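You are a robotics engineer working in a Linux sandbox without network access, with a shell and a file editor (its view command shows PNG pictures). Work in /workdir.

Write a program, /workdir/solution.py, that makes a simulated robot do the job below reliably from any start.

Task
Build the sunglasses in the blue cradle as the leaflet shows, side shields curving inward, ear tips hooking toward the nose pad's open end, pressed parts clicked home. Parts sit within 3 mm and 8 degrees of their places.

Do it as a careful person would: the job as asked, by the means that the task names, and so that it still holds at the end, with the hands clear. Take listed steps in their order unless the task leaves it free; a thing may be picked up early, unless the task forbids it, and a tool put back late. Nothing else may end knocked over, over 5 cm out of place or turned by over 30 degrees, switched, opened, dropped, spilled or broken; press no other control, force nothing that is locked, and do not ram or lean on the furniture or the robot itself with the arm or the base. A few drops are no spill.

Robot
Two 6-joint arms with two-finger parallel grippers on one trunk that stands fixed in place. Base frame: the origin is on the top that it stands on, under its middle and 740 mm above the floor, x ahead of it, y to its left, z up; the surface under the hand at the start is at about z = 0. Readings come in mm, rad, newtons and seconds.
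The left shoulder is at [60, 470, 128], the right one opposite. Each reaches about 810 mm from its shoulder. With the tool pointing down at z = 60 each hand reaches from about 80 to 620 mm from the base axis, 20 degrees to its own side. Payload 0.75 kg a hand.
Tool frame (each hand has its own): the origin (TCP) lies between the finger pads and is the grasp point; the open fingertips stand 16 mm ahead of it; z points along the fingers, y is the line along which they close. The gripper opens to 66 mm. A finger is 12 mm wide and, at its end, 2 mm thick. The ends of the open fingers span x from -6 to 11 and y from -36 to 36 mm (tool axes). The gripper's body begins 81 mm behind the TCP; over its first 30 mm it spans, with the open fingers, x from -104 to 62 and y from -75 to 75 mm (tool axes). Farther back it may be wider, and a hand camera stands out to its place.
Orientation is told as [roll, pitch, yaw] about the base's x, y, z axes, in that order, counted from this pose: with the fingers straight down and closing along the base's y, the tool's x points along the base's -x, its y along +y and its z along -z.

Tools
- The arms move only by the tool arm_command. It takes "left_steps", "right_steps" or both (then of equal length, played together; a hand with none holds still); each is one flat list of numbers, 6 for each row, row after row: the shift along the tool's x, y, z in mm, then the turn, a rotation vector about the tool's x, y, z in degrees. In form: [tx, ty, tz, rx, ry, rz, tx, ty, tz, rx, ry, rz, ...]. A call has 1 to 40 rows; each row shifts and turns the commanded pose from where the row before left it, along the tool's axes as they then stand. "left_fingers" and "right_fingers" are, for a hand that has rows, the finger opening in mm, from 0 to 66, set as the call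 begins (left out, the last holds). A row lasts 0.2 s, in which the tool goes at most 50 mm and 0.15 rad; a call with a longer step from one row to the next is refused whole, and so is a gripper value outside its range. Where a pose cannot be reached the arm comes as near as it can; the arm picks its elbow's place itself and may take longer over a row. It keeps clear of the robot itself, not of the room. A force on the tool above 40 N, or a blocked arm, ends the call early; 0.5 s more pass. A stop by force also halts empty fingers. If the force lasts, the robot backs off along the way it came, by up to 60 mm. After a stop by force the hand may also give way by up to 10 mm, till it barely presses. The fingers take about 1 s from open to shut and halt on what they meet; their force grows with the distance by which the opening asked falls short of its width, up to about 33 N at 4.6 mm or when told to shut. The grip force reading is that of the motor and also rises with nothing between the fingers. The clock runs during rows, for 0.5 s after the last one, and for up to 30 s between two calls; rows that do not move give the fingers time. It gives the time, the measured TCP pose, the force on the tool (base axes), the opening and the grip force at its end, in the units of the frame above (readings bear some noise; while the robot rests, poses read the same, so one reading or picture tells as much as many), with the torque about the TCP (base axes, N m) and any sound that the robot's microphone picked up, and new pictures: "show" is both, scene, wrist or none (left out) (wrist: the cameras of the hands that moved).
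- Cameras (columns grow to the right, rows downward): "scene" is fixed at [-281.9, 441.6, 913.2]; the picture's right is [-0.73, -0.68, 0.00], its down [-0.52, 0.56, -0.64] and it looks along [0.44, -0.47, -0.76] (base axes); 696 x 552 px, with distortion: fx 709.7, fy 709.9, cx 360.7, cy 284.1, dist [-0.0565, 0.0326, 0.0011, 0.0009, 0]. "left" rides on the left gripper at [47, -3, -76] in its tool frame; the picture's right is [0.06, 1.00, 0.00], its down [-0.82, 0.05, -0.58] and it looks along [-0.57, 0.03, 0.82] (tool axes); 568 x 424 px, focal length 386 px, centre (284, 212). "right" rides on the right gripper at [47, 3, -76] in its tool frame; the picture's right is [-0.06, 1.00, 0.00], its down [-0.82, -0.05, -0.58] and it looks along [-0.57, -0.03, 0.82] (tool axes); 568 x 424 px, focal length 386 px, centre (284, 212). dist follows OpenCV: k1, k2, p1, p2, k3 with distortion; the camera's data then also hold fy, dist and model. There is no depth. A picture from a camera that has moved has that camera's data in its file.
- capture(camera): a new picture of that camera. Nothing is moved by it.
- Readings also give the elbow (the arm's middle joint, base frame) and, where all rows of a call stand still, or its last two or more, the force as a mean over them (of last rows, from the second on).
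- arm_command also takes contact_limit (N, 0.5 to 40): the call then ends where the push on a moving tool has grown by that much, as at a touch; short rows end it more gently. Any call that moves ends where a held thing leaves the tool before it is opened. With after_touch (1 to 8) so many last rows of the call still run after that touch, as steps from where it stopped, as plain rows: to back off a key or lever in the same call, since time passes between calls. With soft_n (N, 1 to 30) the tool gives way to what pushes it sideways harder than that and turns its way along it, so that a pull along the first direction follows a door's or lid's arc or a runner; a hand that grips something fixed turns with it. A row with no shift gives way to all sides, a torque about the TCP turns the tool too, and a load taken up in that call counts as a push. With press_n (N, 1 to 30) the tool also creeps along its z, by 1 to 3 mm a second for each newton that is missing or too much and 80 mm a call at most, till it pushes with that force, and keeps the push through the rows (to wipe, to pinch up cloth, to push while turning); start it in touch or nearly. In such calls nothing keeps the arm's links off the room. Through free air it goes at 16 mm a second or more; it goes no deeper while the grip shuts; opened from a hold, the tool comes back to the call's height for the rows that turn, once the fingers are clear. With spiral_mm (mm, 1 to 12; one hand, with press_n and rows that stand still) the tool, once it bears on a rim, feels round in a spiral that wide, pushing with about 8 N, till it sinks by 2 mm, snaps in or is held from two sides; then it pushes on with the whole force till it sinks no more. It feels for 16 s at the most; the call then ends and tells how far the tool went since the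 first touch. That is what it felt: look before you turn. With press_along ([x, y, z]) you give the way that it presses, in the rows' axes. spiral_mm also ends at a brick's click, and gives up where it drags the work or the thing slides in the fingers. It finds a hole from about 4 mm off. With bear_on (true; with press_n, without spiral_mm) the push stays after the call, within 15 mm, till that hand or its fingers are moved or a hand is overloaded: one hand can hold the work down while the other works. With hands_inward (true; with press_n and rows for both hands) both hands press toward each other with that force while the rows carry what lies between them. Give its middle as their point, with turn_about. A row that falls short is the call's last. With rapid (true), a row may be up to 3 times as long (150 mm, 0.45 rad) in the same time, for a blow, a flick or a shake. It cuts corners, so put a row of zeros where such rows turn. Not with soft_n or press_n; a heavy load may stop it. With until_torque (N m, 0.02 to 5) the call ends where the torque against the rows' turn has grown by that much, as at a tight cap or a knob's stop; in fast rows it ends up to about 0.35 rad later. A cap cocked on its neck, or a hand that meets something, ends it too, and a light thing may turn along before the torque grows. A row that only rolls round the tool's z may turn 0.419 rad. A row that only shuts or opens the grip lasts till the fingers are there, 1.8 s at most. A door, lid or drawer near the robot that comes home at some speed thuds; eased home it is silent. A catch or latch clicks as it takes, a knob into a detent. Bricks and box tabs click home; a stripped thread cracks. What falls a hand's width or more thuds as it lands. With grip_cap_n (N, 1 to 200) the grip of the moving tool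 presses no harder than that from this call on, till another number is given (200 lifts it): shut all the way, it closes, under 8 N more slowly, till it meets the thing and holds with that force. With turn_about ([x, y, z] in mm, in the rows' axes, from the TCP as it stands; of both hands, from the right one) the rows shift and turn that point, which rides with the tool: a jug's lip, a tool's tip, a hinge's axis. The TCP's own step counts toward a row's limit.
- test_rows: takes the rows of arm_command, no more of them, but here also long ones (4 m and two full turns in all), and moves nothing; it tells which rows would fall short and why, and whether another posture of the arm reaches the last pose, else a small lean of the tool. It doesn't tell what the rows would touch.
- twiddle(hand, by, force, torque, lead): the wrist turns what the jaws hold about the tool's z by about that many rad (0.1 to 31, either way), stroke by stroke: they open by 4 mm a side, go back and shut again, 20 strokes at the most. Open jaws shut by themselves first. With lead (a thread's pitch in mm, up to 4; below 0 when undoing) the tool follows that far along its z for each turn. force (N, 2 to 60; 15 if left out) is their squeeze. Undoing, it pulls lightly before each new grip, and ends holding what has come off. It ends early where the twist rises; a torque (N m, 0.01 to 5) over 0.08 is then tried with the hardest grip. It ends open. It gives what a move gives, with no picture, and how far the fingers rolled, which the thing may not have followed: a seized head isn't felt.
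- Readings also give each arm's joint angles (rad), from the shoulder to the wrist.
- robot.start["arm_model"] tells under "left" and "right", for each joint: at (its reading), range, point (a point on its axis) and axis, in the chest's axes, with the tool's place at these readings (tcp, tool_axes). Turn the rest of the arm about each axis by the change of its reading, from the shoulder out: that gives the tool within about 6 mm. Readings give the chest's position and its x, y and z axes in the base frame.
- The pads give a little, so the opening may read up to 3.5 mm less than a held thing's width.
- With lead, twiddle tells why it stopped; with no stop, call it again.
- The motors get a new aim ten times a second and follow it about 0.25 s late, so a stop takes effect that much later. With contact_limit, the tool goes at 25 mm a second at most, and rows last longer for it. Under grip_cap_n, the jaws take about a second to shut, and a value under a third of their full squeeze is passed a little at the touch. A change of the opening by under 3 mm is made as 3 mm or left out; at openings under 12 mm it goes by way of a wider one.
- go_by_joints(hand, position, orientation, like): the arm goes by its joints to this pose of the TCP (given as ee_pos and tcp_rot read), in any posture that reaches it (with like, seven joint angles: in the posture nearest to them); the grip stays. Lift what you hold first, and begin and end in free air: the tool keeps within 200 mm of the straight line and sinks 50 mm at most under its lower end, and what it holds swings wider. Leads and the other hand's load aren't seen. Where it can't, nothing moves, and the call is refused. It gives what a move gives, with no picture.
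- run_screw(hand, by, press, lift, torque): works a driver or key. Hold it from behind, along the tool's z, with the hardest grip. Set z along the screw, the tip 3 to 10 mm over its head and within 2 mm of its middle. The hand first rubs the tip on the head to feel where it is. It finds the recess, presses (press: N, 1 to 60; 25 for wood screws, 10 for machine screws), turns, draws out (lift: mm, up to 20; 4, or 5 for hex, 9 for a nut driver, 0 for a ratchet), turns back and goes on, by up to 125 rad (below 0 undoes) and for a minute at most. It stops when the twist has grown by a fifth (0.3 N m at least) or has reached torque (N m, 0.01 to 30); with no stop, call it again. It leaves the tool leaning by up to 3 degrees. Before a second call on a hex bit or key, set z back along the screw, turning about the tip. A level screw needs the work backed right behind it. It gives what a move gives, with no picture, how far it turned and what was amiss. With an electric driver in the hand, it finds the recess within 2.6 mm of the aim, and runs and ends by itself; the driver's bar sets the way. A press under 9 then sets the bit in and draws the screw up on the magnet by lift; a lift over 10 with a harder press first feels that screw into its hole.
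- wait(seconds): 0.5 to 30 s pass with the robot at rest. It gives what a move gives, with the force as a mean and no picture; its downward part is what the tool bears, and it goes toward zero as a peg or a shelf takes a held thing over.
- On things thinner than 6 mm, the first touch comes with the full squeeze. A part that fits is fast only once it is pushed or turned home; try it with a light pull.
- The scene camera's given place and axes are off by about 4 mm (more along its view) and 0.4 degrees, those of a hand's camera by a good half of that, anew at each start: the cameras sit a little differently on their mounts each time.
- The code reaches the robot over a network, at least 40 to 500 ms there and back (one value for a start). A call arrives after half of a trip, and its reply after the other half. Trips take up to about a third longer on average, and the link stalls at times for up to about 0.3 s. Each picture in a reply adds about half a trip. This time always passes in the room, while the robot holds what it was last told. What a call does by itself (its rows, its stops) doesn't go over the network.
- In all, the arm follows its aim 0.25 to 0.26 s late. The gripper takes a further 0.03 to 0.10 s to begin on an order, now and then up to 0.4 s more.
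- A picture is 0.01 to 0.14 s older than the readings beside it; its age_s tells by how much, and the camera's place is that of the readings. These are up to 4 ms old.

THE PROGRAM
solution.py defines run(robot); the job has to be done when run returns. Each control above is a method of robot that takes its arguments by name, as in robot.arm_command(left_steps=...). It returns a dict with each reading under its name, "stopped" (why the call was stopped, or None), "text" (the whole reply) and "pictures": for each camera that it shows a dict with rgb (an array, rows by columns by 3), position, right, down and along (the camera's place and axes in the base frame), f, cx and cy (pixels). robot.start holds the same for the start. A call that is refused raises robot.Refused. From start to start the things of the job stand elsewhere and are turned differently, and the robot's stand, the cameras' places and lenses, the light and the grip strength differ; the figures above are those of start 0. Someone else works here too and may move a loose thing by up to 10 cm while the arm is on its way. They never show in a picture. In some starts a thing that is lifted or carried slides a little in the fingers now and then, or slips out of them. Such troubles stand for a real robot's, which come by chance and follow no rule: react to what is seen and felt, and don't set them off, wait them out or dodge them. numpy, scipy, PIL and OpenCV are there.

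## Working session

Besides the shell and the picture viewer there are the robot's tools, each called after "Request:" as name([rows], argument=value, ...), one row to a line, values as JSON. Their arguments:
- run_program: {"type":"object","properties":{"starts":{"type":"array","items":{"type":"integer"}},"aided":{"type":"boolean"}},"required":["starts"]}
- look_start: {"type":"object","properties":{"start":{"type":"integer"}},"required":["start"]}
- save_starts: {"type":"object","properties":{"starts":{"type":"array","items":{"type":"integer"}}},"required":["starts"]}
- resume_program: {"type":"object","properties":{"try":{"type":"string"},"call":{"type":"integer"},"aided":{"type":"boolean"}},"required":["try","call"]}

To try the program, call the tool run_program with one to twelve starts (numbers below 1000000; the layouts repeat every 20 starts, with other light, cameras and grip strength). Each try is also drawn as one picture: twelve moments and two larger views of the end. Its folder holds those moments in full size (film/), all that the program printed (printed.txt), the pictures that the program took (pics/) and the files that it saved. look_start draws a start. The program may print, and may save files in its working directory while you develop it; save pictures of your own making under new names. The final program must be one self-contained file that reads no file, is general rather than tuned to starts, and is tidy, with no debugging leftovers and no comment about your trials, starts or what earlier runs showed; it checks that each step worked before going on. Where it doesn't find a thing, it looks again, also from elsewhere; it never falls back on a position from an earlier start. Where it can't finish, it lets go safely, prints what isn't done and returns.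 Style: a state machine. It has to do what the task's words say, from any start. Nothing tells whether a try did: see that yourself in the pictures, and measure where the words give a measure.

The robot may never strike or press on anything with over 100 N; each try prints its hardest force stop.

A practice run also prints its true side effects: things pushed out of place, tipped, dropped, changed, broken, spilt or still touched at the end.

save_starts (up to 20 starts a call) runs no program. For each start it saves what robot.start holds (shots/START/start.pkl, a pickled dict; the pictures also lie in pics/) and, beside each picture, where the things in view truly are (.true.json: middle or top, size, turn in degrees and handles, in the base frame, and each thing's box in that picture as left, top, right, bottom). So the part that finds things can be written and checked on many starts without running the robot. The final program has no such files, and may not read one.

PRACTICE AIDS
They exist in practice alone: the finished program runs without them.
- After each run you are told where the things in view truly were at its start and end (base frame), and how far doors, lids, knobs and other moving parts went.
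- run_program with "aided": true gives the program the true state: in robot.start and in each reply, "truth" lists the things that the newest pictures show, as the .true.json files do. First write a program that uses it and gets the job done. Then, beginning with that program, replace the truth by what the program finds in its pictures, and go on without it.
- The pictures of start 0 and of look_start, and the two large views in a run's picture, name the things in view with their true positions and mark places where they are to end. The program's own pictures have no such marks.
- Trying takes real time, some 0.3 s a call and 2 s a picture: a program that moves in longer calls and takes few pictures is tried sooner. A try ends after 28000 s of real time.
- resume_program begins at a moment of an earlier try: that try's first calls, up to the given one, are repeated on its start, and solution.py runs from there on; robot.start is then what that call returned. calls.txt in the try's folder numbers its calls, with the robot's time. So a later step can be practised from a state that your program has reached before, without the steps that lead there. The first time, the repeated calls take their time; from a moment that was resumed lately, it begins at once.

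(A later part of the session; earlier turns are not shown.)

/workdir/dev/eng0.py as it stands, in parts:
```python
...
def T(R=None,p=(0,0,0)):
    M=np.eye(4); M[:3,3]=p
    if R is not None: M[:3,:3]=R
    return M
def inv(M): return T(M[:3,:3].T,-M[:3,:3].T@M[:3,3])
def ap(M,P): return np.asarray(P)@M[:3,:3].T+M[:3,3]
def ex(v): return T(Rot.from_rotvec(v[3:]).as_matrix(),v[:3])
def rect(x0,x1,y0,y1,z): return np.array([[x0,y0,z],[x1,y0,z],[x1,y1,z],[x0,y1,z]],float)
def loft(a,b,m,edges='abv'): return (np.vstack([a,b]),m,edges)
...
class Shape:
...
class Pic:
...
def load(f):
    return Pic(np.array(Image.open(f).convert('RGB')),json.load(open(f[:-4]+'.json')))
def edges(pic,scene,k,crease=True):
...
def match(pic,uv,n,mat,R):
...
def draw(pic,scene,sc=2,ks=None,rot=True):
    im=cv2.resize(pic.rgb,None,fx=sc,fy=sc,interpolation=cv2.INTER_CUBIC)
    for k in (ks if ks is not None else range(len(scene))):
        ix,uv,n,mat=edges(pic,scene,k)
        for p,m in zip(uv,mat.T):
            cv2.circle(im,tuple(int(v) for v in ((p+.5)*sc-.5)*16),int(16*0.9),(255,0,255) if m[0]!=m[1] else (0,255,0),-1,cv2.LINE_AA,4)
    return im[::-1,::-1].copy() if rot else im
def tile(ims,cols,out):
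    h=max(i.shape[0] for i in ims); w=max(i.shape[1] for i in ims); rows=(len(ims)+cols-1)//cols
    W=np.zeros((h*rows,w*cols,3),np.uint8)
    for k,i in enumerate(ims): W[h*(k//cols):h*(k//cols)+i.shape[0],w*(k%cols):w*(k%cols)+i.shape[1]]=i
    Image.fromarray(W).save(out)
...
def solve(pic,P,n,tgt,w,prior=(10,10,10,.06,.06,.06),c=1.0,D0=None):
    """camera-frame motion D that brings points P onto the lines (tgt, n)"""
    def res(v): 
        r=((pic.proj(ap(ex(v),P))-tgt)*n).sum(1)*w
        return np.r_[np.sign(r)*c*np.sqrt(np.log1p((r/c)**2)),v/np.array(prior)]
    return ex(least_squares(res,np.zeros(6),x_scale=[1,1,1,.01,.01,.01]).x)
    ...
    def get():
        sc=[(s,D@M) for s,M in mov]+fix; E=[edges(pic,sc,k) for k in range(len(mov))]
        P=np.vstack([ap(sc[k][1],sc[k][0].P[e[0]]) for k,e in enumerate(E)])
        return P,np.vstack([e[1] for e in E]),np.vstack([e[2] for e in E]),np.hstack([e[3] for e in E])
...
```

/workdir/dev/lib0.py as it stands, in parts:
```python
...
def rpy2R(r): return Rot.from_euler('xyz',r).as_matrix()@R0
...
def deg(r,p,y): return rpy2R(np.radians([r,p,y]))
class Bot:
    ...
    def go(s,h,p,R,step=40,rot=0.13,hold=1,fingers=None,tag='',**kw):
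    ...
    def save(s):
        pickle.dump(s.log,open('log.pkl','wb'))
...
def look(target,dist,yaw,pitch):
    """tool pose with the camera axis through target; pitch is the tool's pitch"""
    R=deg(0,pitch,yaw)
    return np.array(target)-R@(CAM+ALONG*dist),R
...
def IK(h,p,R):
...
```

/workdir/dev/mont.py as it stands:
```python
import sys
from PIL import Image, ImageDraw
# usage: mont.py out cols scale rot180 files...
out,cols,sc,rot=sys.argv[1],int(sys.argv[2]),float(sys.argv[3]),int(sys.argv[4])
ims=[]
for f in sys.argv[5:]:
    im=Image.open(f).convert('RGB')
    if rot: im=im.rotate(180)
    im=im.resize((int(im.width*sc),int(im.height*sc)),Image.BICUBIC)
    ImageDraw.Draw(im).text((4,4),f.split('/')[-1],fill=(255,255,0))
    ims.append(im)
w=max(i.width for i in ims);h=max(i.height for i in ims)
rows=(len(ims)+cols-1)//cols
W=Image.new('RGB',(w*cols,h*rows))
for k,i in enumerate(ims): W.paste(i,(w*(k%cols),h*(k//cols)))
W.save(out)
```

```bash
cd /workdir; sed -n '/^def joints/,$p' solution.py; ls runs/006_start0; head -c 5000 runs/006_start0/printed.txt; cat runs/004_start0/pics/004_right.json; python3 -c "
import pickle
L=pickle.load(open('runs/004_start0/log.pkl','rb'))
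r=L[3][3]; print({k:v for k,v in r.items() if k!='pictures'}); print({k:v for k,v in r['pictures']['right'].items() if k!='rgb'})"
```

```text
def joints(r,h): return np.delete(np.array(r[h+'_joint angles']),2)
def run(robot):
    b=Bot(robot)
    h='right'
    b.go(h,[200,-90,170],deg(0,0,0))
    data=[]
    def step(tag,d,n=1,hold=0,**kw):
        p,R=b.cmd[h]
        r=robot.arm_command(right_steps=([float(v) for v in R.T@np.array(d)/n]+[0,0,0])*n+[0]*6*hold,**kw)
        b.cmd[h]=(p+d,R); data.append((tag,b.cmd[h],r))
    for i in range(8): data.append(('wait',b.cmd[h],robot.wait(seconds=0.5)))
    for i in range(10): step('zero',[0,0,0])
    for i in range(10): step('tiny',[0,0,-0.05])
    for i in range(16): step('half',[0,0,-1.])
    for i in range(8): step('slow',[0,0,-2.],n=8)
    for i in range(8): step('hold',[0,0,-2.],n=1,hold=6)
    for i in range(8): step('contact',[0,0,-2.],n=1,contact_limit=20)
    for i in range(16): step('x',[0.5,0,0])
    for i in range(16): step('y',[0,0.5,0])
    pickle.dump(data,open('fric.pkl','wb'))
calls.txt
film
film.png
fric.pkl
pics
printed.txt
solution.py
 right cmd [200 -90 170] err [-1.2  0.4 -3. ] rot err [-0.63  0.23  0.  ] F [5.6, 13.4, 3.9] gap 65.9 stop None t 1.8
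{"position": [175.4, -28.9, 228.7], "right": [0.0516, 0.9984, -0.0208], "down": [0.9934, -0.0491, 0.1046], "along": [0.1034, -0.0261, -0.9943], "f": 385.8, "cx": 284.0, "cy": 212.0, "age_s": 0.041}{'stopped': None, 'text': "time_s: 5.5\nleft_ee_pos: [365.0, 435.2, 273.5]\nleft_tcp_rot: [0.004, 0.014, -0.002]\nleft_force: [-1.2, 0.5, -1.9]\nleft_wrist_torque: [-0.05, -0.23, -0.01]\nleft_finger_gap: 65.9\nleft_grasp_force: 0.0\nleft_joint angles: [0.115, -0.155, 0.0, 1.593, -0.002, 1.719, 0.113]\nleft_elbow: [71.9, 469.1, 433.8]\nright_ee_pos: [180.3, -31.1, 139.0]\nright_tcp_rot: [0.009, 0.508, 0.004]\nright_force: [1.2, 1.2, 4.6]\nright_wrist_torque: [-0.38, 0.02, 0.17]\nright_finger_gap: 65.9\nright_grasp_force: 0.0\nright_joint angles: [1.11, 0.487, 0.0, 1.258, 0.457, 1.627, 1.08]\nright_elbow: [146.0, -297.1, 365.0]\nright joints allow a turn about the tool's z of: [1.92, -4.014]\nchest position: [-0.0, 0.0, 128.0]\nchest axes: [[1.0, 0.0, 0.0], [0.0, 1.0, 0.0], [0.0, 0.0, 1.0]]", 'time_s': 5.5, 'left_ee_pos': [365.0, 435.2, 273.5], 'left_tcp_rot': [0.004, 0.014, -0.002], 'left_force': [-1.2, 0.5, -1.9], 'left_wrist_torque': [-0.05, -0.23, -0.01], 'left_finger_gap': 65.9, 'left_grasp_force': 0.0, 'left_joint angles': [0.115, -0.155, 0.0, 1.593, -0.002, 1.719, 0.113], 'left_elbow': [71.9, 469.1, 433.8], 'right_ee_pos': [180.3, -31.1, 139.0], 'right_tcp_rot': [0.009, 0.508, 0.004], 'right_force': [1.2, 1.2, 4.6], 'right_wrist_torque': [-0.38, 0.02, 0.17], 'right_finger_gap': 65.9, 'right_grasp_force': 0.0, 'right_joint angles': [1.11, 0.487, 0.0, 1.258, 0.457, 1.627, 1.08], 'right_elbow': [146.0, -297.1, 365.0], "right joints allow a turn about the tool's z of": [1.92, -4.014], 'chest position': [-0.0, 0.0, 128.0], 'chest axes': [[1.0, 0.0, 0.0], [0.0, 1.0, 0.0], [0.0,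 0.0, 1.0]]}
{'position': array([175.4, -28.9, 228.7]), 'right': array([ 0.0516,  0.9984, -0.0208]), 'down': array([ 0.9934, -0.0491,  0.1046]), 'along': array([ 0.1034, -0.0261, -0.9943]), 'f': 385.8, 'cx': 284.0, 'cy': 212.0, 'age_s': 0.041}
```

```bash
cd /workdir; cat > /tmp/r4.py <<'E'
import pickle,sys
sys.path.insert(0,'dev')
from lib0 import *
np.set_printoptions(precision=1,suppress=True,linewidth=170)
D=pickle.load(open('runs/006_start0/fric.pkl','rb'))
h='right'
for tag,(p,R),r in D:
    pm=np.array(r[h+'_ee_pos']); Rm=rpy2R(r[h+'_tcp_rot'])
    print(tag.ljust(8),r['time_s'],p,pm-p,(IK(h,pm,Rm)-IK(h,p,R))*1e3,np.array(r[h+'_force']))
E
python3 /tmp/r4.py
```

```text
wait     3.1 [200. -90. 170.] [-1.2  0.3 -2.9] [ 3.   8.8 -2.2 -0.   5.1  3. ] [ 5.6 12.6  2. ]
wait     4.3 [200. -90. 170.] [-1.2  0.2 -2.9] [ 3.   8.5 -1.8 -0.   5.   2.9] [ 4.3 11.3  1.7]
wait     5.5 [200. -90. 170.] [-1.3  0.1 -2.8] [ 3.1  8.  -1.4 -0.   5.2  3.1] [ 4.6 11.3  1.3]
wait     6.8 [200. -90. 170.] [-1.3  0.  -2.7] [ 3.   7.6 -1.3 -0.   5.4  3. ] [ 3.7 10.4  1.3]
wait     8.1 [200. -90. 170.] [-1.3  0.  -2.6] [ 3.   7.6 -1.5 -0.   5.7  3. ] [4.9 9.4 0.3]
wait     9.4 [200. -90. 170.] [-1.4 -0.1 -2.5] [ 3.2  7.1 -1.2 -0.   5.8  3.1] [3.9 9.1 0.6]
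wait     10.6 [200. -90. 170.] [-1.5  0.1 -2.3] [ 3.2  6.3 -0.8  0.7  4.3  3.1] [3.8 9.2 0.8]
wait     11.9 [200. -90. 170.] [-1.5  0.1 -2.2] [ 3.2  6.2 -1.   0.7  4.7  3.1] [3.  8.9 0.6]
zero     12.8 [200. -90. 170.] [-1.5  0.1 -2.1] [ 3.2  6.2 -1.3  0.7  5.   3.1] [2.8 8.  0.6]
zero     13.8 [200. -90. 170.] [-1.5  0.  -2.1] [ 4.1  5.4 -0.3 -1.2  4.   4.2] [ 2.9  8.4 -0.3]
zero     14.8 [200. -90. 170.] [-1.5  0.  -2. ] [ 4.1  5.3 -0.5 -1.2  4.3  4.2] [2.9 7.6 0.5]
zero     15.7 [200. -90. 170.] [-1.6  0.  -1.9] [ 4.3  5.2 -0.6 -1.2  4.6  4.5] [ 3.  7. -1.]
zero     16.7 [200. -90. 170.] [-1.6  0.  -1.8] [ 4.3  5.1 -0.9 -1.2  4.9  4.5] [3.  5.5 1.1]
zero     17.7 [200. -90. 170.] [-1.5 -0.3 -1.8] [ 3.5  3.1  1.9 -0.5  2.3  3.6] [2.6 6.2 0.4]
zero     18.6 [200. -90. 170.] [-1.5 -0.3 -1.7] [ 3.5  3.   1.6 -0.5  2.6  3.6] [2.5 5.8 0.5]
zero     19.6 [200. -90. 170.] [-1.5 -0.3 -1.7] [ 3.5  3.   1.6 -0.5  2.6  3.6] [2.1 5.9 0.3]
zero     20.6 [200. -90. 170.] [-1.5 -0.3 -1.6] [ 3.5  3.   1.4 -0.5  2.9  3.6] [2.1 6.  0.2]
zero     21.6 [200. -90. 170.] [-1.5 -0.3 -1.5] [ 3.5  2.9  1.1 -0.5  3.3  3.6] [1.8 5.9 0.8]
tiny     22.5 [200.  -90.  169.9] [-1.5 -0.3 -1.3] [ 3.5  2.8  0.7 -0.5  3.7  3.6] [2.9 4.8 0.6]
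tiny     23.4 [200.  -90.  169.9] [-1.5 -0.3 -1.2] [ 3.5  2.8  0.3 -0.5  4.2  3.6] [ 1.3  2.6 -1.6]
tiny     24.4 [200.  -90.  169.8] [-1.5 -0.3 -1.1] [3.1 1.5 1.8 0.2 2.  3.1] [1.4 4.4 1.3]
tiny     25.4 [200.  -90.  169.8] [-1.3 -0.5 -0.9] [ 3.4  0.5  2.3 -1.7  1.8  3.7] [2.  6.6 2.1]
tiny     26.4 [200.  -90.  169.7] [-1.1  0.  -0.8] [ 3.1  1.   1.5 -1.   0.3  3.2] [2.5 6.9 2.7]
tiny     27.3 [200.  -90.  169.7] [-1.1 -0.1 -0.9] [ 3.   0.7  2.  -1.   0.1  3.1] [2.5 6.  3.4]
tiny     28.3 [200.  -90.  169.6] [-1.1 -0.1 -0.8] [ 3.   0.7  1.9 -1.   0.2  3.1] [1.3 5.3 2. ]
tiny     29.5 [200.  -90.  169.6] [-1.1 -0.2 -0.8] [ 2.9  0.4  2.2 -1.   0.3  3. ] [1.4 5.1 2.4]
tiny     30.4 [200.  -90.  169.5] [-1.1 -0.2 -0.7] [ 2.9  0.4  2.  -1.   0.4  3. ] [1.8 5.  1.2]
tiny     31.4 [200.  -90.  169.5] [-1.1 -0.2 -0.7] [ 2.9  0.3  1.9 -1.   0.6  3. ] [ 1.   0.3 -0.2]
half     32.4 [200.  -90.  168.5] [-0.9  0.2  0.5] [ 3.5  0.1 -1.9 -2.6  2.9  3.9] [0.5 2.4 2.3]
half     33.3 [200.  -90.  167.5] [-0.8  0.4  0.5] [ 3.1 -0.4 -1.2 -1.9  0.9  3.4] [2.1 7.  3.4]
half     34.3 [200.  -90.  166.5] [-0.8  0.3  1.4] [ 3.  -1.2 -3.1 -1.9  3.6  3.3] [1.7 6.7 2.6]
half     35.3 [200.  -90.  165.5] [-0.7  0.1  1.5] [ 2.5 -2.4 -1.8 -1.6  2.6  2.7] [2.2 6.7 2.8]
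half     36.2 [200.  -90.  164.5] [-0.9 -0.1  1.5] [ 2.9 -2.6 -1.5 -1.9  3.4  3.2] [2.5 6.6 3.7]
half     37.2 [200.  -90.  163.5] [-0.7 -0.4  1.1] [ 2.2 -3.1  0.5 -1.9  1.9  2.5] [2.5 7.2 4. ]
half     38.2 [200.  -90.  162.5] [-0.7 -0.3  2. ] [ 2.3 -3.3 -2.3 -1.9  4.9  2.6] [0.8 5.1 3.4]
half     39.1 [200.  -90.  161.5] [-0.3 -0.4  2.5] [ 1.1 -4.1 -2.9 -1.6  5.3  1.4] [1.9 4.9 4.8]
half     40.1 [200.  -90.  160.5] [-0.4 -0.4  1.6] [ 1.3 -3.7 -0.4 -1.6  2.4  1.6] [1.1 5.  4.2]
half     41.0 [200.  -90.  159.5] [-0.6 -0.7  1.3] [ 2.1 -6.3  4.3 -2.8 -2.1  2.6] [1.5 4.9 4.1]
half     42.0 [200.  -90.  158.5] [-0.5 -0.7  2.1] [ 1.9 -6.7  2.1 -2.8  0.4  2.4] [0.  1.6 2.8]
half     43.0 [200.  -90.  157.5] [-0.4  0.1  2.9] [ 1.7 -7.1 -0.1 -1.4 -0.8  1.9] [1.4 3.1 3.3]
half     43.9 [200.  -90.  156.5] [-0.6 -0.1  2.3] [ 2.  -7.6  2.6 -1.4 -3.   2.2] [1.8 2.9 4.1]
half     44.9 [200.  -90.  155.5] [-0.6 -0.2  3.1] [ 1.8 -7.  -1.  -1.1  2.2  2. ] [-1.1 -0.2  3.4]
half     45.9 [200.  -90.  154.5] [-0.4 -0.3  2.7] [ 0.9 -8.   1.9 -0.4 -1.4  0.9] [1.1 3.7 4.5]
half     46.8 [200.  -90.  153.5] [-0.5 -0.4  3.4] [ 1.  -8.9  0.7 -0.4  0.6  1.1] [0.9 3.2 3.7]
slow     49.2 [200.  -90.  151.5] [ 0.  -0.8  3.8] [-0.1 -8.7 -1.  -1.1  3.9  0.1] [0.9 2.2 4.4]
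slow     51.5 [200.  -90.  149.5] [ 0.1 -0.6  5. ] [  0.4 -10.5  -2.6  -2.3   4.8   0.8] [0.5 3.2 4.7]
slow     53.9 [200.  -90.  147.5] [ 0.1 -0.5  5.5] [ -0.1 -12.4  -1.6  -1.3   2.9   0.2] [2.1 1.1 5.1]
slow     56.2 [200.  -90.  145.5] [ 0.1 -0.4  6.3] [  0.  -12.8  -3.9  -1.3   5.5   0.3] [1.1 0.2 4.9]
slow     58.6 [200.  -90.  143.5] [ 0.  -0.6  7.4] [  0.3 -13.8  -6.3  -1.6   9.9   0.6] [-0.2  1.5  4.2]
slow     61.0 [200.  -90.  141.5] [ 0.1 -0.1  6.4] [  0.8 -10.3  -7.6  -2.3   9.6   1.3] [-0.6 -1.6  3. ]
slow     63.3 [200.  -90.  139.5] [0.3 0.3 7.4] [  0.3 -10.9 -10.2  -1.6  10.9   0.7] [0.6 1.2 5.5]
slow     65.7 [200.  -90.  137.5] [ 0.2 -0.1  6.9] [  0.2 -12.   -7.   -1.6   8.8   0.6] [0.4 2.7 3.6]
hold     67.8 [200.  -90.  135.5] [0.4 0.2 8.1] [  0.  -11.9 -11.2  -1.6  13.    0.4] [ 0.2 -1.1  4.1]
hold     70.0 [200.  -90.  133.5] [0.6 1.1 8. ] [  0.9 -10.7 -12.6  -2.9  10.5   1.6] [0.6 1.  5.3]
hold     72.2 [200.  -90.  131.5] [0.4 1.1 8.7] [  1.4 -11.6 -13.7  -2.9  12.6   2.1] [0.1 2.  4.1]
hold     74.4 [200.  -90.  129.5] [0.2 1.  8.5] [  1.  -11.1 -13.8  -1.3  13.8   1.3] [0.3 1.3 3.8]
hold     76.5 [200.  -90.  127.5] [0.2 0.6 8.8] [  0.7 -12.7 -12.6  -1.3  14.2   1. ] [1.  0.6 4.6]
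hold     78.7 [200.  -90.  125.5] [-0.5  0.5  8.5] [  2.2 -13.7 -10.2  -1.3  12.8   4.5] [0.3 0.8 4.5]
hold     80.9 [200.  -90.  123.5] [-0.6  0.2  8.8] [  2.2 -15.1  -9.3  -1.3  13.3   4.5] [1.6 1.5 4.7]
hold     83.0 [200.  -90.  121.5] [-0.6  0.2  9. ] [  3.1 -15.9  -9.   -3.3  13.    4. ] [0.5 0.7 5. ]
contact  84.0 [200.  -90.  119.5] [-0.4  0.7  9. ] [  3.1 -14.3 -11.1  -3.3  13.7   4. ] [0.6 1.  3.8]
contact  85.0 [200.  -90.  117.5] [-0.2  1.1  8.7] [  1.8 -13.  -12.   -1.   12.9   2.1] [0.2 1.1 4.9]
contact  85.9 [200.  -90.  115.5] [-0.5  0.5  8.2] [  3.  -15.2  -7.2  -2.9   9.6   3.8] [0.4 1.4 4.9]
contact  86.9 [200.  -90.  113.5] [-0.6  0.1  8.2] [  2.7 -17.2  -4.4  -2.6   7.9   3.4] [1.1 0.5 4.3]
contact  87.9 [200.  -90.  111.5] [-0.6  0.1  8.3] [  2.1 -15.8  -6.7  -1.3  11.4   2.5] [-0.2  2.5  4.5]
contact  88.8 [200.  -90.  109.5] [-0.5  0.3  7.8] [  2.2 -14.2  -7.3  -1.7  11.3   2.7] [-1.2 -1.   3.9]
contact  89.8 [200.  -90.  107.5] [-0.4  0.5  8.7] [  2.  -15.1  -9.1  -1.3  13.1   2.4] [-0.2  1.7  4.9]
contact  90.8 [200.  -90.  105.5] [-0.4  0.1  7.7] [  1.6 -15.4  -5.2  -1.3   9.5   2. ] [0.2 0.8 5.2]
x        91.7 [200.5 -90.  105.5] [-0.8  0.2  7.3] [  2.6 -15.1  -4.2  -1.3   8.2   3.1] [-1.4  0.5  3.4]
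x        92.7 [201.  -90.  105.5] [-0.7 -0.3  7. ] [  2.  -16.1  -1.7  -1.3   6.7   2.4] [-0.2  0.3  4.4]
x        93.6 [201.5 -90.  105.5] [-1.1 -0.4  6.6] [  3.  -15.8  -0.7  -1.7   6.3   3.5] [-2.4 -6.3  0.6]
x        94.5 [202.  -90.  105.5] [-1.5 -0.4  6.5] [  3.9 -16.2   0.1  -1.7   5.8   4.4] [-2.5 -5.   0.4]
x        95.7 [202.5 -90.  105.5] [-1.5 -0.7  5.4] [  4.3 -13.5   0.3  -3.1   6.8   5.3] [-3.5 -8.2 -0.8]
x        96.7 [203.  -90.  105.5] [-1.6 -0.8  5.4] [  4.5 -13.9   0.9  -3.1   6.6   5.5] [-2.3 -2.9  0.4]
x        97.6 [203.5 -90.  105.5] [-0.4 -1.4  5.7] [  1.1 -14.7   0.9  -3.1   7.4   2.2] [-2.5 -5.7  0.4]
x        98.6 [204.  -90.  105.5] [-0.8 -1.4  5.7] [  2.1 -15.1   1.5  -3.1   7.2   3.1] [-2.7 -6.   0.3]
x        99.5 [204.5 -90.  105.5] [-1.3 -1.3  5.2] [  2.8 -14.6   2.6  -2.1   6.    3.5] [-5.  -9.4 -0.8]
x        100.5 [205.  -90.  105.5] [-1.1 -1.1  5. ] [  3.  -13.8   2.2  -3.1   5.2   4. ] [-2.9 -7.2 -0.9]
x        101.4 [205.5 -90.  105.5] [-0.6 -0.1  5.7] [  2.4 -12.3  -2.5  -2.3   6.5   3.1] [-5.  -9.6 -1.6]
x        102.4 [206.  -90.  105.5] [-0.1 -0.1  5.1] [  1.2 -11.1  -2.   -2.3   4.8   1.9] [-3.4 -9.8 -1.9]
x        103.3 [206.5 -90.  105.5] [-0.3 -0.1  5.2] [  1.7 -11.4  -1.9  -2.3   5.    2.4] [-1.9 -5.3 -0.3]
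x        104.3 [207.  -90.  105.5] [-0.4 -0.3  5.4] [  1.7 -12.3  -1.3  -2.3   5.3   2.4] [-1.7 -4.3  1.3]
x        105.3 [207.5 -90.  105.5] [-0.8 -0.3  5.4] [  2.6 -12.8  -0.7  -2.3   5.1   3.4] [-3.  -6.3 -0.5]
x        106.2 [208.  -90.  105.5] [-0.9 -0.3  5.4] [  2.8 -12.9  -0.5  -2.3   5.1   3.6] [-1.5 -5.2 -0.2]
y        107.2 [208.  -89.5 105.5] [-0.9 -0.8  5.4] [  2.4 -14.3   1.6  -2.3   4.4   3.1] [-4.3 -5.9 -0.7]
y        108.2 [208.  -89.  105.5] [-0.7 -1.5  5.3] [  1.3 -16.    4.4  -2.3   3.3   2. ] [-3.  -6.4 -0.6]
y        109.1 [208.  -88.5 105.5] [-0.7 -2.   5.2] [  0.9 -17.4   6.6  -2.3   2.4   1.6] [-3.2 -8.2 -1.3]
y        110.1 [208.  -88.  105.5] [-0.6 -2.4  5.2] [  0.3 -18.4   8.1  -2.3   1.9   1. ] [-3.9 -8.4 -1.2]
y        111.0 [208.  -87.5 105.5] [-0.2 -1.9  5. ] [ -0.2 -16.3   5.9  -2.3   2.1   0.6] [ -2.8 -10.6  -1.4]
y        112.0 [208.  -87.  105.5] [-0.2 -2.2  5. ] [ -0.4 -17.1   7.1  -2.3   1.7   0.3] [-4.1 -9.5 -1.9]
y        113.0 [208.  -86.5 105.5] [ 0.  -2.3  4.5] [ -0.6 -15.5   6.6  -3.    2.5   0.4] [-4.  -9.4 -1. ]
y        113.9 [208.  -86.  105.5] [ 0.  -2.6  4.5] [ -0.9 -16.4   7.8  -3.    2.1   0.1] [-3.5 -8.8 -2.2]
y        114.9 [208.  -85.5 105.5] [ 0.1 -3.   4.6] [ -1.8 -18.7  10.8  -2.3  -0.5  -1.1] [-2.7 -9.8 -1.8]
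y        115.8 [208.  -85.  105.5] [ 0.2 -2.5  4.8] [ -1.2 -16.2   6.5  -3.    3.2  -0.3] [-3.3 -9.1 -1.6]
y        116.8 [208.  -84.5 105.5] [ 0.6 -2.2  4.9] [ -1.9 -15.    4.5  -3.    4.   -0.9] [ -3.6 -10.7  -2.3]
y        117.7 [208.  -84.  105.5] [ 0.7 -2.3  5.1] [ -2.2 -15.4   4.3  -3.    4.6  -1.2] [ -4.4 -10.8  -2.2]
y        118.7 [208.  -83.5 105.5] [ 0.9 -1.   5.3] [ -1.5 -11.6  -1.8  -3.    6.9  -0.5] [ -2.9 -11.1  -1.4]
y        119.6 [208.  -83.  105.5] [ 1.  -1.4  5.4] [ -2.1 -12.7  -0.5  -3.    6.8  -1.1] [ -3.5 -10.3  -2.2]
y        120.6 [208.  -82.5 105.5] [ 1.  -1.8  5.4] [ -2.4 -13.9   1.2  -3.    6.2  -1.5] [-3.9 -8.7 -1.8]
y        121.5 [208.  -82.  105.5] [ 1.  -2.2  5.5] [ -3.1 -16.3   4.4  -2.3   3.6  -2.4] [-3.  -9.6 -1. ]
```

```bash
cd /workdir; cat dev/lib0.py > solution.py; cat >> solution.py <<'E'
def run(robot):
    b=Bot(robot)
    b.go('right',[230,-100,200],deg(0,0,0))
    b.go('left',[300,380,273],deg(0,0,-90))
    p,R=look([230,-100,290],330,-90,-55)
    b.go('left',p,R,show='wrist',tag='side')
    for yaw,g in((0,0),(90,0),(90,66),(45,66)):
        b.go('right',[230,-100,200],deg(0,0,yaw),fingers=g,hold=6)
        r=robot.capture(camera='left'); b.log.append(('cap','left',None,{**b.last,'pictures':r['pictures']}))
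    p,R=look([230,-100,215],170,-90,-55)
    b.go('left',p,R,tag='near')
    for yaw,g in((45,66),(0,66),(0,10),(90,10),(90,0),(90,42)):
        b.go('right',[230,-100,200],deg(0,0,yaw),fingers=g,hold=6)
        r=robot.capture(camera='left'); b.log.append(('cap','left',None,{**b.last,'pictures':r['pictures']}))
    print({k:v for k,v in r.items() if k!='pictures'})
    b.save()
E
```

```text
(no output)
```

Request:
run_program(starts=[0], aided=true)

```text
start 0: the program ran to its end; ended at 46 s after 24 calls; force stops 0; side effects: none; picture: runs/007_start0/film.png
truly, at the start (base frame, mm): black side shield middle [132.0, 35.0, 20.0], turned 50.0 degrees; black side shield middle [261.0, 64.0, 20.0], turned 47.0 degrees; brown lens middle [120.0, 100.0, 23.0], turned -90.0 degrees; red temple arm middle [230.0, -163.0, 59.0], turned -90.0 degrees; yellow ear tip middle [222.0, 175.0, 39.0], turned -90.0 degrees; brown lens middle [120.0, -160.0, 23.0], turned -90.0 degrees; blue temple arm middle [230.0, 107.0, 59.0], turned -90.0 degrees; green ear tip middle [222.0, -235.0, 39.0], turned -90.0 degrees; orange nose pad middle [265.0, 193.0, 14.0], turned -91.0 degrees; white frame front middle [195.0, -30.0, 24.0], turned -90.0 degrees; sunglasses board middle [175.0, -30.0, 17.0], turned -90.0 degrees; sunglasses leaflet middle [514.0, -69.0, 133.0], turned -79.0 degrees
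truly, at the end (base frame, mm): black side shield middle [132.0, 35.0, 20.0], turned 50.0 degrees; black side shield middle [261.0, 64.0, 20.0], turned 47.0 degrees; brown lens middle [120.0, 100.0, 23.0], turned -90.0 degrees; red temple arm middle [230.0, -163.0, 59.0], turned -90.0 degrees; yellow ear tip middle [222.0, 175.0, 39.0], turned -90.0 degrees; brown lens middle [120.0, -160.0, 23.0], turned -90.0 degrees; blue temple arm middle [230.0, 107.0, 59.0], turned -90.0 degrees; green ear tip middle [222.0, -235.0, 39.0], turned -90.0 degrees; orange nose pad middle [265.0, 193.0, 14.0], turned -91.0 degrees; white frame front middle [195.0, -30.0, 24.0], turned -90.0 degrees; sunglasses board middle [175.0, -30.0, 17.0], turned -90.0 degrees; sunglasses leaflet middle [514.0, -69.0, 133.0], turned -79.0 degrees
None t 25.4
 right cmd [ 230 -100  200] err [-0.1 -0.3 -1.7] rot err [0.   0.   0.32] F [2.2, 5.9, 0.8] gap 65.9 stop None t 27.6
 right cmd [ 230 -100  200] err [-0.4 -0.8 -1.5] rot err [-0.11 -0.11 -0.11] F [4.7, 6.7, 3.1] gap 65.9 stop None t 31.3
 right cmd [ 230 -100  200] err [-0.4 -0.8 -1.6] rot err [-0.11 -0.17 -0.11] F [4.1, 7.9, 3.4] gap 10.5 stop None t 34.5
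 right cmd [ 230 -100  200] err [-0.3 -0.7 -1.2] rot err [-0.   -0.23 -0.27] F [-1.6, -3.1, -4.9] gap 10.5 stop None t 39.4
 right cmd [ 230 -100  200] err [-0.2 -0.6 -0.9] rot err [-0.   -0.23 -0.27] F [-1.5, -3.5, -3.0] gap 0.0 stop None t 42.1
 right cmd [ 230 -100  200] err [-0.2 -0.5 -0.7] rot err [-0.   -0.23 -0.27] F [-0.2, -0.8, -2.3] gap 42.1 stop None t 45.2
{'stopped': None, 'text': 'taken', 'taken': '', 'truth': [{'name': 'black side shield', 'centre': [132.0, 35.0, 20.0], 'size': [18.0, 49.0, 22.0], 'yaw': 50.0, 'tilt': 0, 'foot_top_z': [9.0, 31.0]}, {'name': 'black side shield', 'centre': [261.0, 64.0, 20.0], 'size': [18.0, 49.0, 22.0], 'yaw': 47.0, 'tilt': 0, 'foot_top_z': [9.0, 31.0]}, {'name': 'brown lens', 'centre': [120.0, 100.0, 23.0], 'size': [42.0, 42.0, 4.0], 'yaw': -90.0, 'tilt': 0, 'foot_top_z': [21.0, 25.0]}, {'name': 'red temple arm', 'centre': [230.0, -163.0, 59.0], 'size': [5.0, 12.0, 101.0], 'yaw': -90.0, 'tilt': 2, 'foot_top_z': [9.0, 110.0]}, {'name': 'yellow ear tip', 'centre': [222.0, 175.0, 39.0], 'size': [9.0, 30.0, 48.0], 'yaw': -90.0, 'tilt': 0, 'foot_top_z': [15.0, 63.0]}, {'name': 'brown lens', 'centre': [120.0, -160.0, 23.0], 'size': [42.0, 42.0, 4.0], 'yaw': -90.0, 'tilt': 0, 'foot_top_z': [21.0, 25.0]}, {'name': 'blue temple arm', 'centre': [230.0, 107.0, 59.0], 'size': [5.0, 12.0, 101.0], 'yaw': -90.0, 'tilt': 2, 'foot_top_z': [9.0, 110.0]}, {'name': 'green ear tip', 'centre': [222.0, -235.0, 39.0], 'size': [9.0, 30.0, 48.0], 'yaw': -90.0, 'tilt': 0, 'foot_top_z': [15.0, 63.0]}, {'name': 'orange nose pad', 'centre': [265.0, 193.0, 14.0], 'size': [22.0, 30.0, 11.0], 'yaw': -91.0, 'tilt': 2, 'foot_top_z': [8.0, 20.0]}, {'name': 'white frame front', 'centre': [195.0, -30.0, 24.0], 'size': [144.0, 53.0, 13.0], 'yaw': -90.0, 'tilt':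 0, 'foot_top_z': [17.0, 30.0]}, {'name': 'sunglasses board', 'centre': [175.0, -30.0, 17.0], 'size': [500.0, 200.0, 33.0], 'yaw': -90.0, 'tilt': 0, 'foot_top_z': [0.0, 33.0]}, {'name': 'sunglasses leaflet', 'centre': [514.0, -69.0, 133.0], 'size': [420.0, 193.0, 265.0], 'yaw': -79.0, 'tilt': 0, 'foot_top_z': [0.0, 265.0]}]}
```

```bash
cd /workdir; ls runs/007_start0/pics; python3 dev/mont.py /tmp/a.png 4 0.9 1 $(ls runs/007_start0/pics/*_left.png | tail -n +2)
```

```text
000_left.json
000_left.png
000_right.json
000_right.png
000_scene.json
000_scene.png
004_left.json
004_left.png
007_left.json
007_left.png
009_left.json
009_left.png
012_left.json
012_left.png
015_left.json
015_left.png
018_left.json
018_left.png
021_left.json
021_left.png
023_left.json
023_left.png
026_left.json
026_left.png
028_left.json
028_left.png
031_left.json
031_left.png
```

View /tmp/a.png

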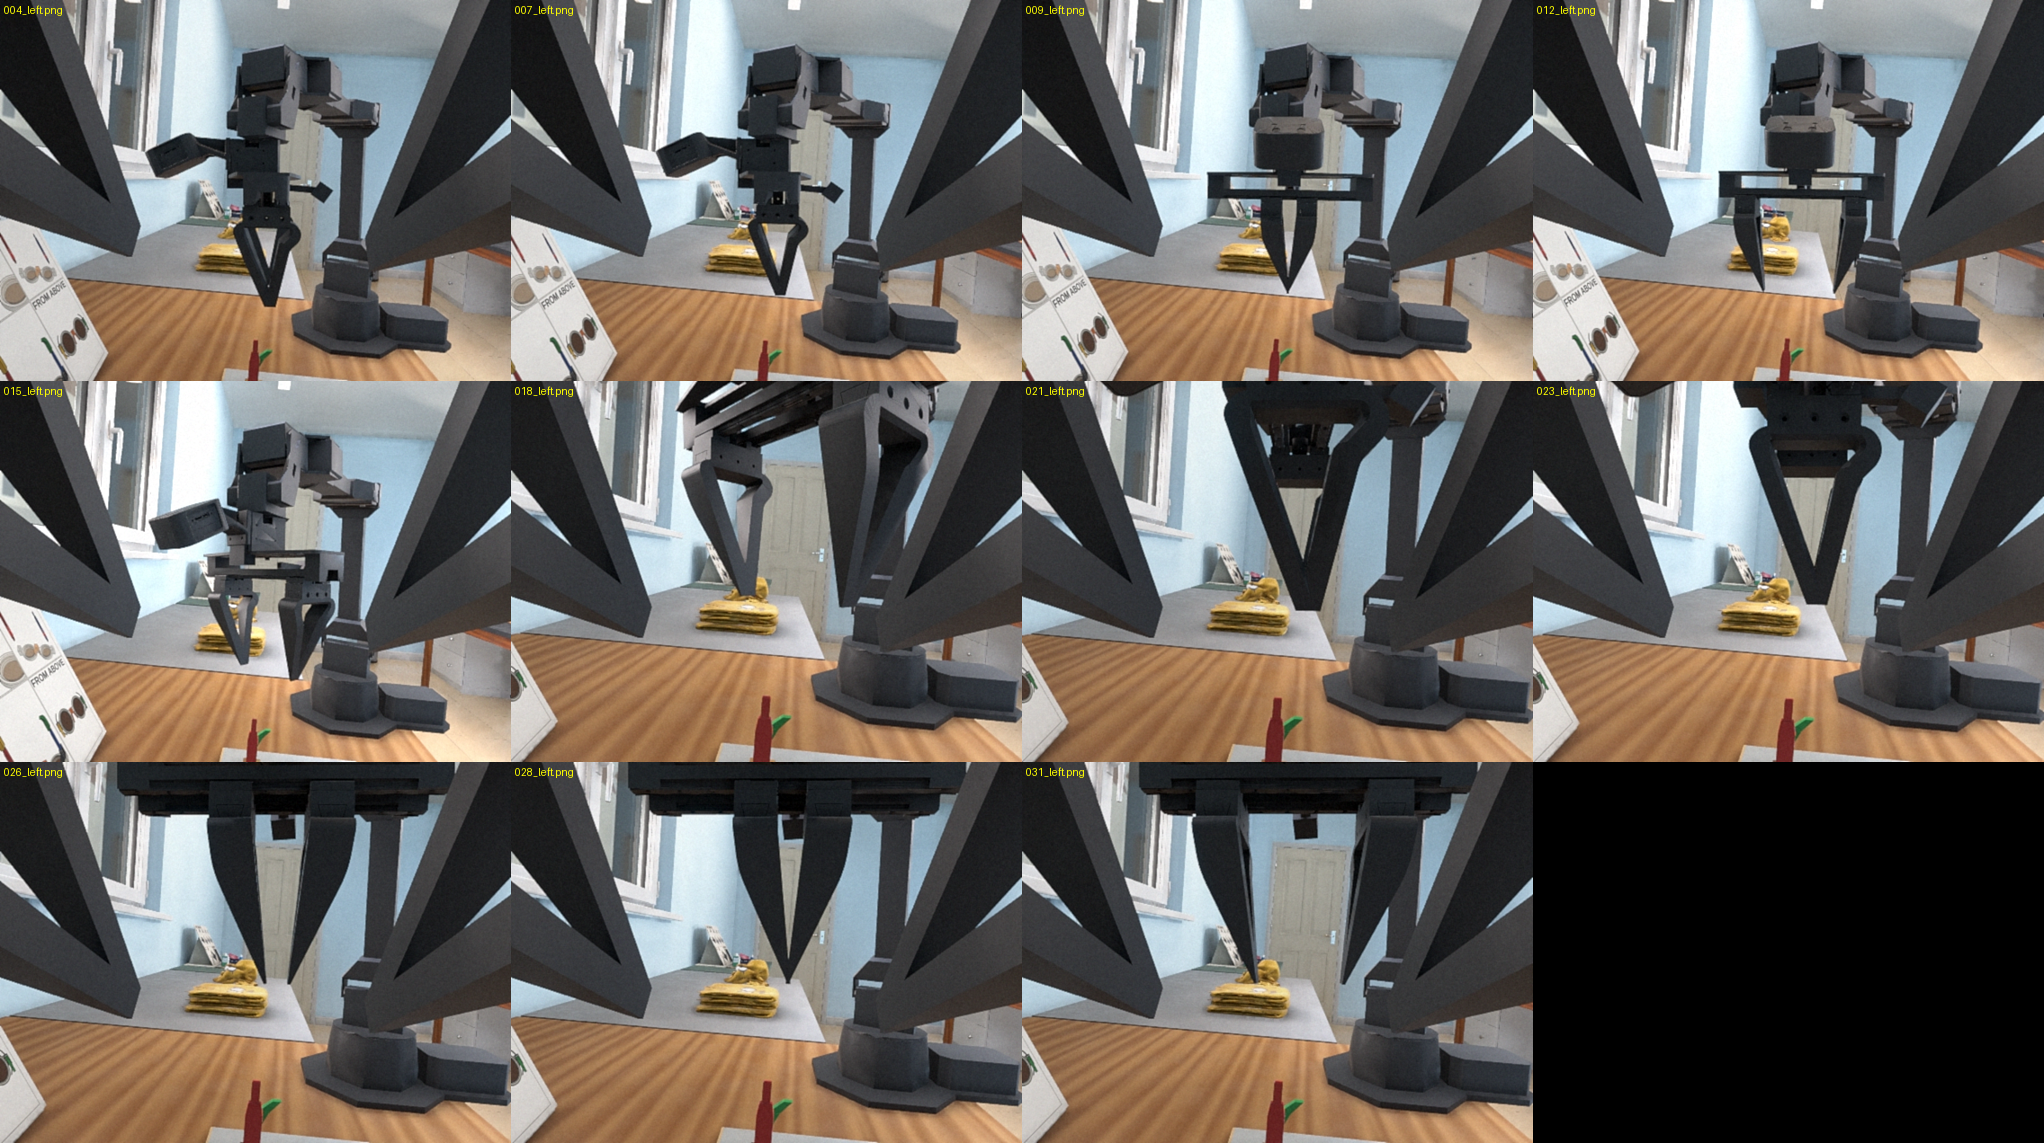

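```bash
cd /workdir; cat > dev/fing.py <<'E'
import pickle,sys
sys.path.insert(0,'dev')
from eng0 import *
from lib0 import rpy2R
np.set_printoptions(precision=2,suppress=True,linewidth=170)
F0=dict(x0=-1.8,x1=7.6,z=16,s=.085,k0=.32,k1=.25,t=.8,o=.5,g=0.,o2=0.)
def finger(p,s):
    def sec(d): return rect(p['x0']-p['k0']*d,p['x1']+p['k1']*d,s*(p['g']+p['s']*d),s*(p['g']+p['t']+p['o']*d+p['o2']*max(0,d-15)),p['z']-d)
    return [loft(sec(0),sec(15),'finger','av'),loft(sec(15),sec(35),'finger','v')]
D=[]
for n in range(20):
    r=pickle.load(open(f'shots/{n}/start.pkl','rb'))
    for h in('left','right'): D.append((n,h,r))
L=[l for l in pickle.load(open('runs/005_start0/log.pkl','rb')) if l[3].get('pictures')]
for l in L:
    for h in l[3]['pictures']:
        if h!='scene': D.append((0,h,l[3]))
pics=[];H=[];G=[];K=[]
for n,h,r in D:
    pic=Pic(r['pictures'][h]['rgb'],r['pictures'][h]); pics.append(pic); H.append(inv(pic.read)@T(rpy2R(r[h+'_tcp_rot']),r[h+'_ee_pos'])); G.append(r[h+'_finger_gap']); K.append(2*n+(h=='right'))
print(G, [round(p.f,1) for p in pics])
for i in(0,1,2,3,10,11): print(inv(H[i]).round(4).tolist())
p=dict(F0); keys=list(p); X=np.zeros((40,6))
def scene(i,p): return [(Shape(finger(p,s),1.),ex(X[K[i]])@H[i]@T(p=(0,s*G[i]/2,0))) for s in(-1,1)]
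for R in(16,14,10,8,6,4,3,2,2):
    N=len(keys)+240; A=np.zeros((N,N)); b=np.zeros(N); q=[]
    for i,pic in enumerate(pics):
        sc=scene(i,p); good=[]
        for k,s in enumerate((-1,1)):
            ix,uv,nn,mat=edges(pic,sc,k,False); S,M=sc[k]
            mat=np.where(mat<0,0,mat)
            off,st=match(pic,uv,nn,mat,R); P=ap(M,S.P[ix])
            g=np.c_[nn*pic.f/P[:,2:],-(nn*P[:,:2]).sum(1)*pic.f/P[:,2]**2]; gl=g@M[:3,:3]
            J=np.zeros((len(ix),N)); o=len(keys)+6*K[i]; J[:,o:o+6]=np.c_[g,np.cross(P,g)]
            if R<9:
              for ki,kk in enumerate(keys):
                V=np.vstack([v for v,m,e in finger({**p,kk:p[kk]+.001},s)]); d=(V-S.V)/.001; d=d[S.i]*(1-S.t)+d[S.j]*S.t
                J[:,ki]=(d[ix]*gl).sum(1)
            w=np.clip(st/15,0,1)**2/(1+(off/(R/3))**2)
            A+=J.T@(J*w[:,None]); b+=J.T@(w*off); good+=list(np.abs(off)<.7)
        q.append(np.mean(good))
    W=np.r_[[1,1,1,100,100,100,1,100,1,100],np.tile(1/np.array([1.5,1.5,1.5,.004,.004,.004])**2,40)]
    cur=np.r_[[p[k]-F0[k] for k in keys],X.ravel()]
    x=np.linalg.solve(A+np.diag(W),b-W*cur)
    for ki,k in enumerate(keys): p[k]+=x[ki]
    X+=x[len(keys):].reshape(40,6); print(R,np.mean(q))
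print({k:round(v,3) for k,v in p.items()}); print(np.array(q)); print(X[:,:3].std(0),np.degrees(X[:,3:].std(0)),X[:,:3].mean(0),X[:2])
tile([draw(pics[i],scene(i,p),2)[100:800] for i in(0,7,41,42,43,44)],2,'/tmp/a.png')
E
python3 dev/fing.py
```

```text
[65.9, 65.9, 66.1, 66.1, 65.9, 65.9, 65.9, 65.9, 66.1, 66.1, 66.0, 66.0, 65.9, 65.9, 66.0, 66.0, 65.9, 65.9, 66.0, 66.0, 66.1, 66.1, 65.9, 65.9, 66.0, 66.0, 66.0, 66.0, 65.9, 65.9, 66.0, 66.0, 65.9, 65.9, 66.0, 66.0, 65.9, 65.9, 66.0, 66.0, 65.9, 49.9, 35.1, 19.9, 10.1, 0.0, 65.9, 65.9, 65.9, 65.9, 65.9] [385.8, 385.8, 385.8, 385.8, 385.8, 385.8, 385.8, 385.8, 385.8, 385.8, 385.8, 385.8, 385.8, 385.8, 385.8, 385.8, 385.8, 385.8, 385.8, 385.8, 385.8, 385.8, 385.8, 385.8, 385.8, 385.8, 385.8, 385.8, 385.8, 385.8, 385.8, 385.8, 385.8, 385.8, 385.8, 385.8, 385.8, 385.8, 385.8, 385.8, 385.8, 385.8, 385.8, 385.8, 385.8, 385.8, 385.8, 385.8, 385.8, 385.8, 385.8]
[[0.0616, -0.8161, -0.5746, 47.7748], [0.9981, 0.0504, 0.0354, -2.1942], [0.0, -0.5757, 0.8177, -76.4481], [0.0, 0.0, 0.0, 1.0]]
[[-0.0579, -0.8161, -0.5749, 47.5672], [0.9983, -0.048, -0.0324, 3.2014], [-0.0011, -0.5759, 0.8176, -76.395], [0.0, 0.0, 0.0, 1.0]]
[[0.0612, -0.8152, -0.5759, 47.4241], [0.9981, 0.0505, 0.0345, -3.6006], [0.001, -0.577, 0.8168, -76.2184], [0.0, 0.0, 0.0, 1.0]]
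[[-0.0588, -0.8155, -0.5757, 46.9804], [0.9983, -0.0485, -0.0334, 2.1148], [-0.0007, -0.5767, 0.817, -76.5239], [0.0, 0.0, 0.0, 1.0]]
[[0.0583, -0.8169, -0.5738, 47.372], [0.9983, 0.048, 0.0331, -2.2187], [0.0005, -0.5748, 0.8183, -76.2563], [0.0, 0.0, 0.0, 1.0]]
[[-0.0615, -0.8168, -0.5736, 47.4463], [0.9981, -0.0502, -0.0356, 3.122], [0.0003, -0.5747, 0.8184, -76.0805], [0.0, 0.0, 0.0, 1.0]]
16 0.10739868259107778
14 0.4685808596668548
10 0.5150411068074
8 0.5343859102254704
6 0.7812525702140761
4 0.8343146613472285
3 0.8478203692007625
2 0.8550567329792278
2 0.856831044094586
{'x0': np.float64(-1.711), 'x1': np.float64(8.249), 'z': np.float64(15.733), 's': np.float64(0.097), 'k0': np.float64(0.354), 'k1': np.float64(0.191), 't': np.float64(1.725), 'o': np.float64(0.474), 'g': np.float64(-0.06), 'o2': np.float64(-0.001)}
[0.13 0.19 1.   0.96 0.98 0.72 1.   0.98 0.97 0.98 1.   0.95 1.   0.95 1.   1.   0.98 0.74 1.   0.95 1.   0.97 0.6  0.98 0.57 0.95 1.   0.98 0.99 1.   0.99 1.   0.99
 0.93 1.   0.98 0.99 0.95 0.98 1.   0.98 0.89 0.88 0.76 0.87 0.08 0.74 0.14 0.51 0.77 0.77]
[1.15 1.72 2.21] [0.1  0.17 0.25] [ 0.05 -0.02 -0.02] [[ 1.28  0.88 -1.36 -0.   -0.    0.  ]
 [ 0.33 -1.66 -0.56 -0.    0.    0.  ]]
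```

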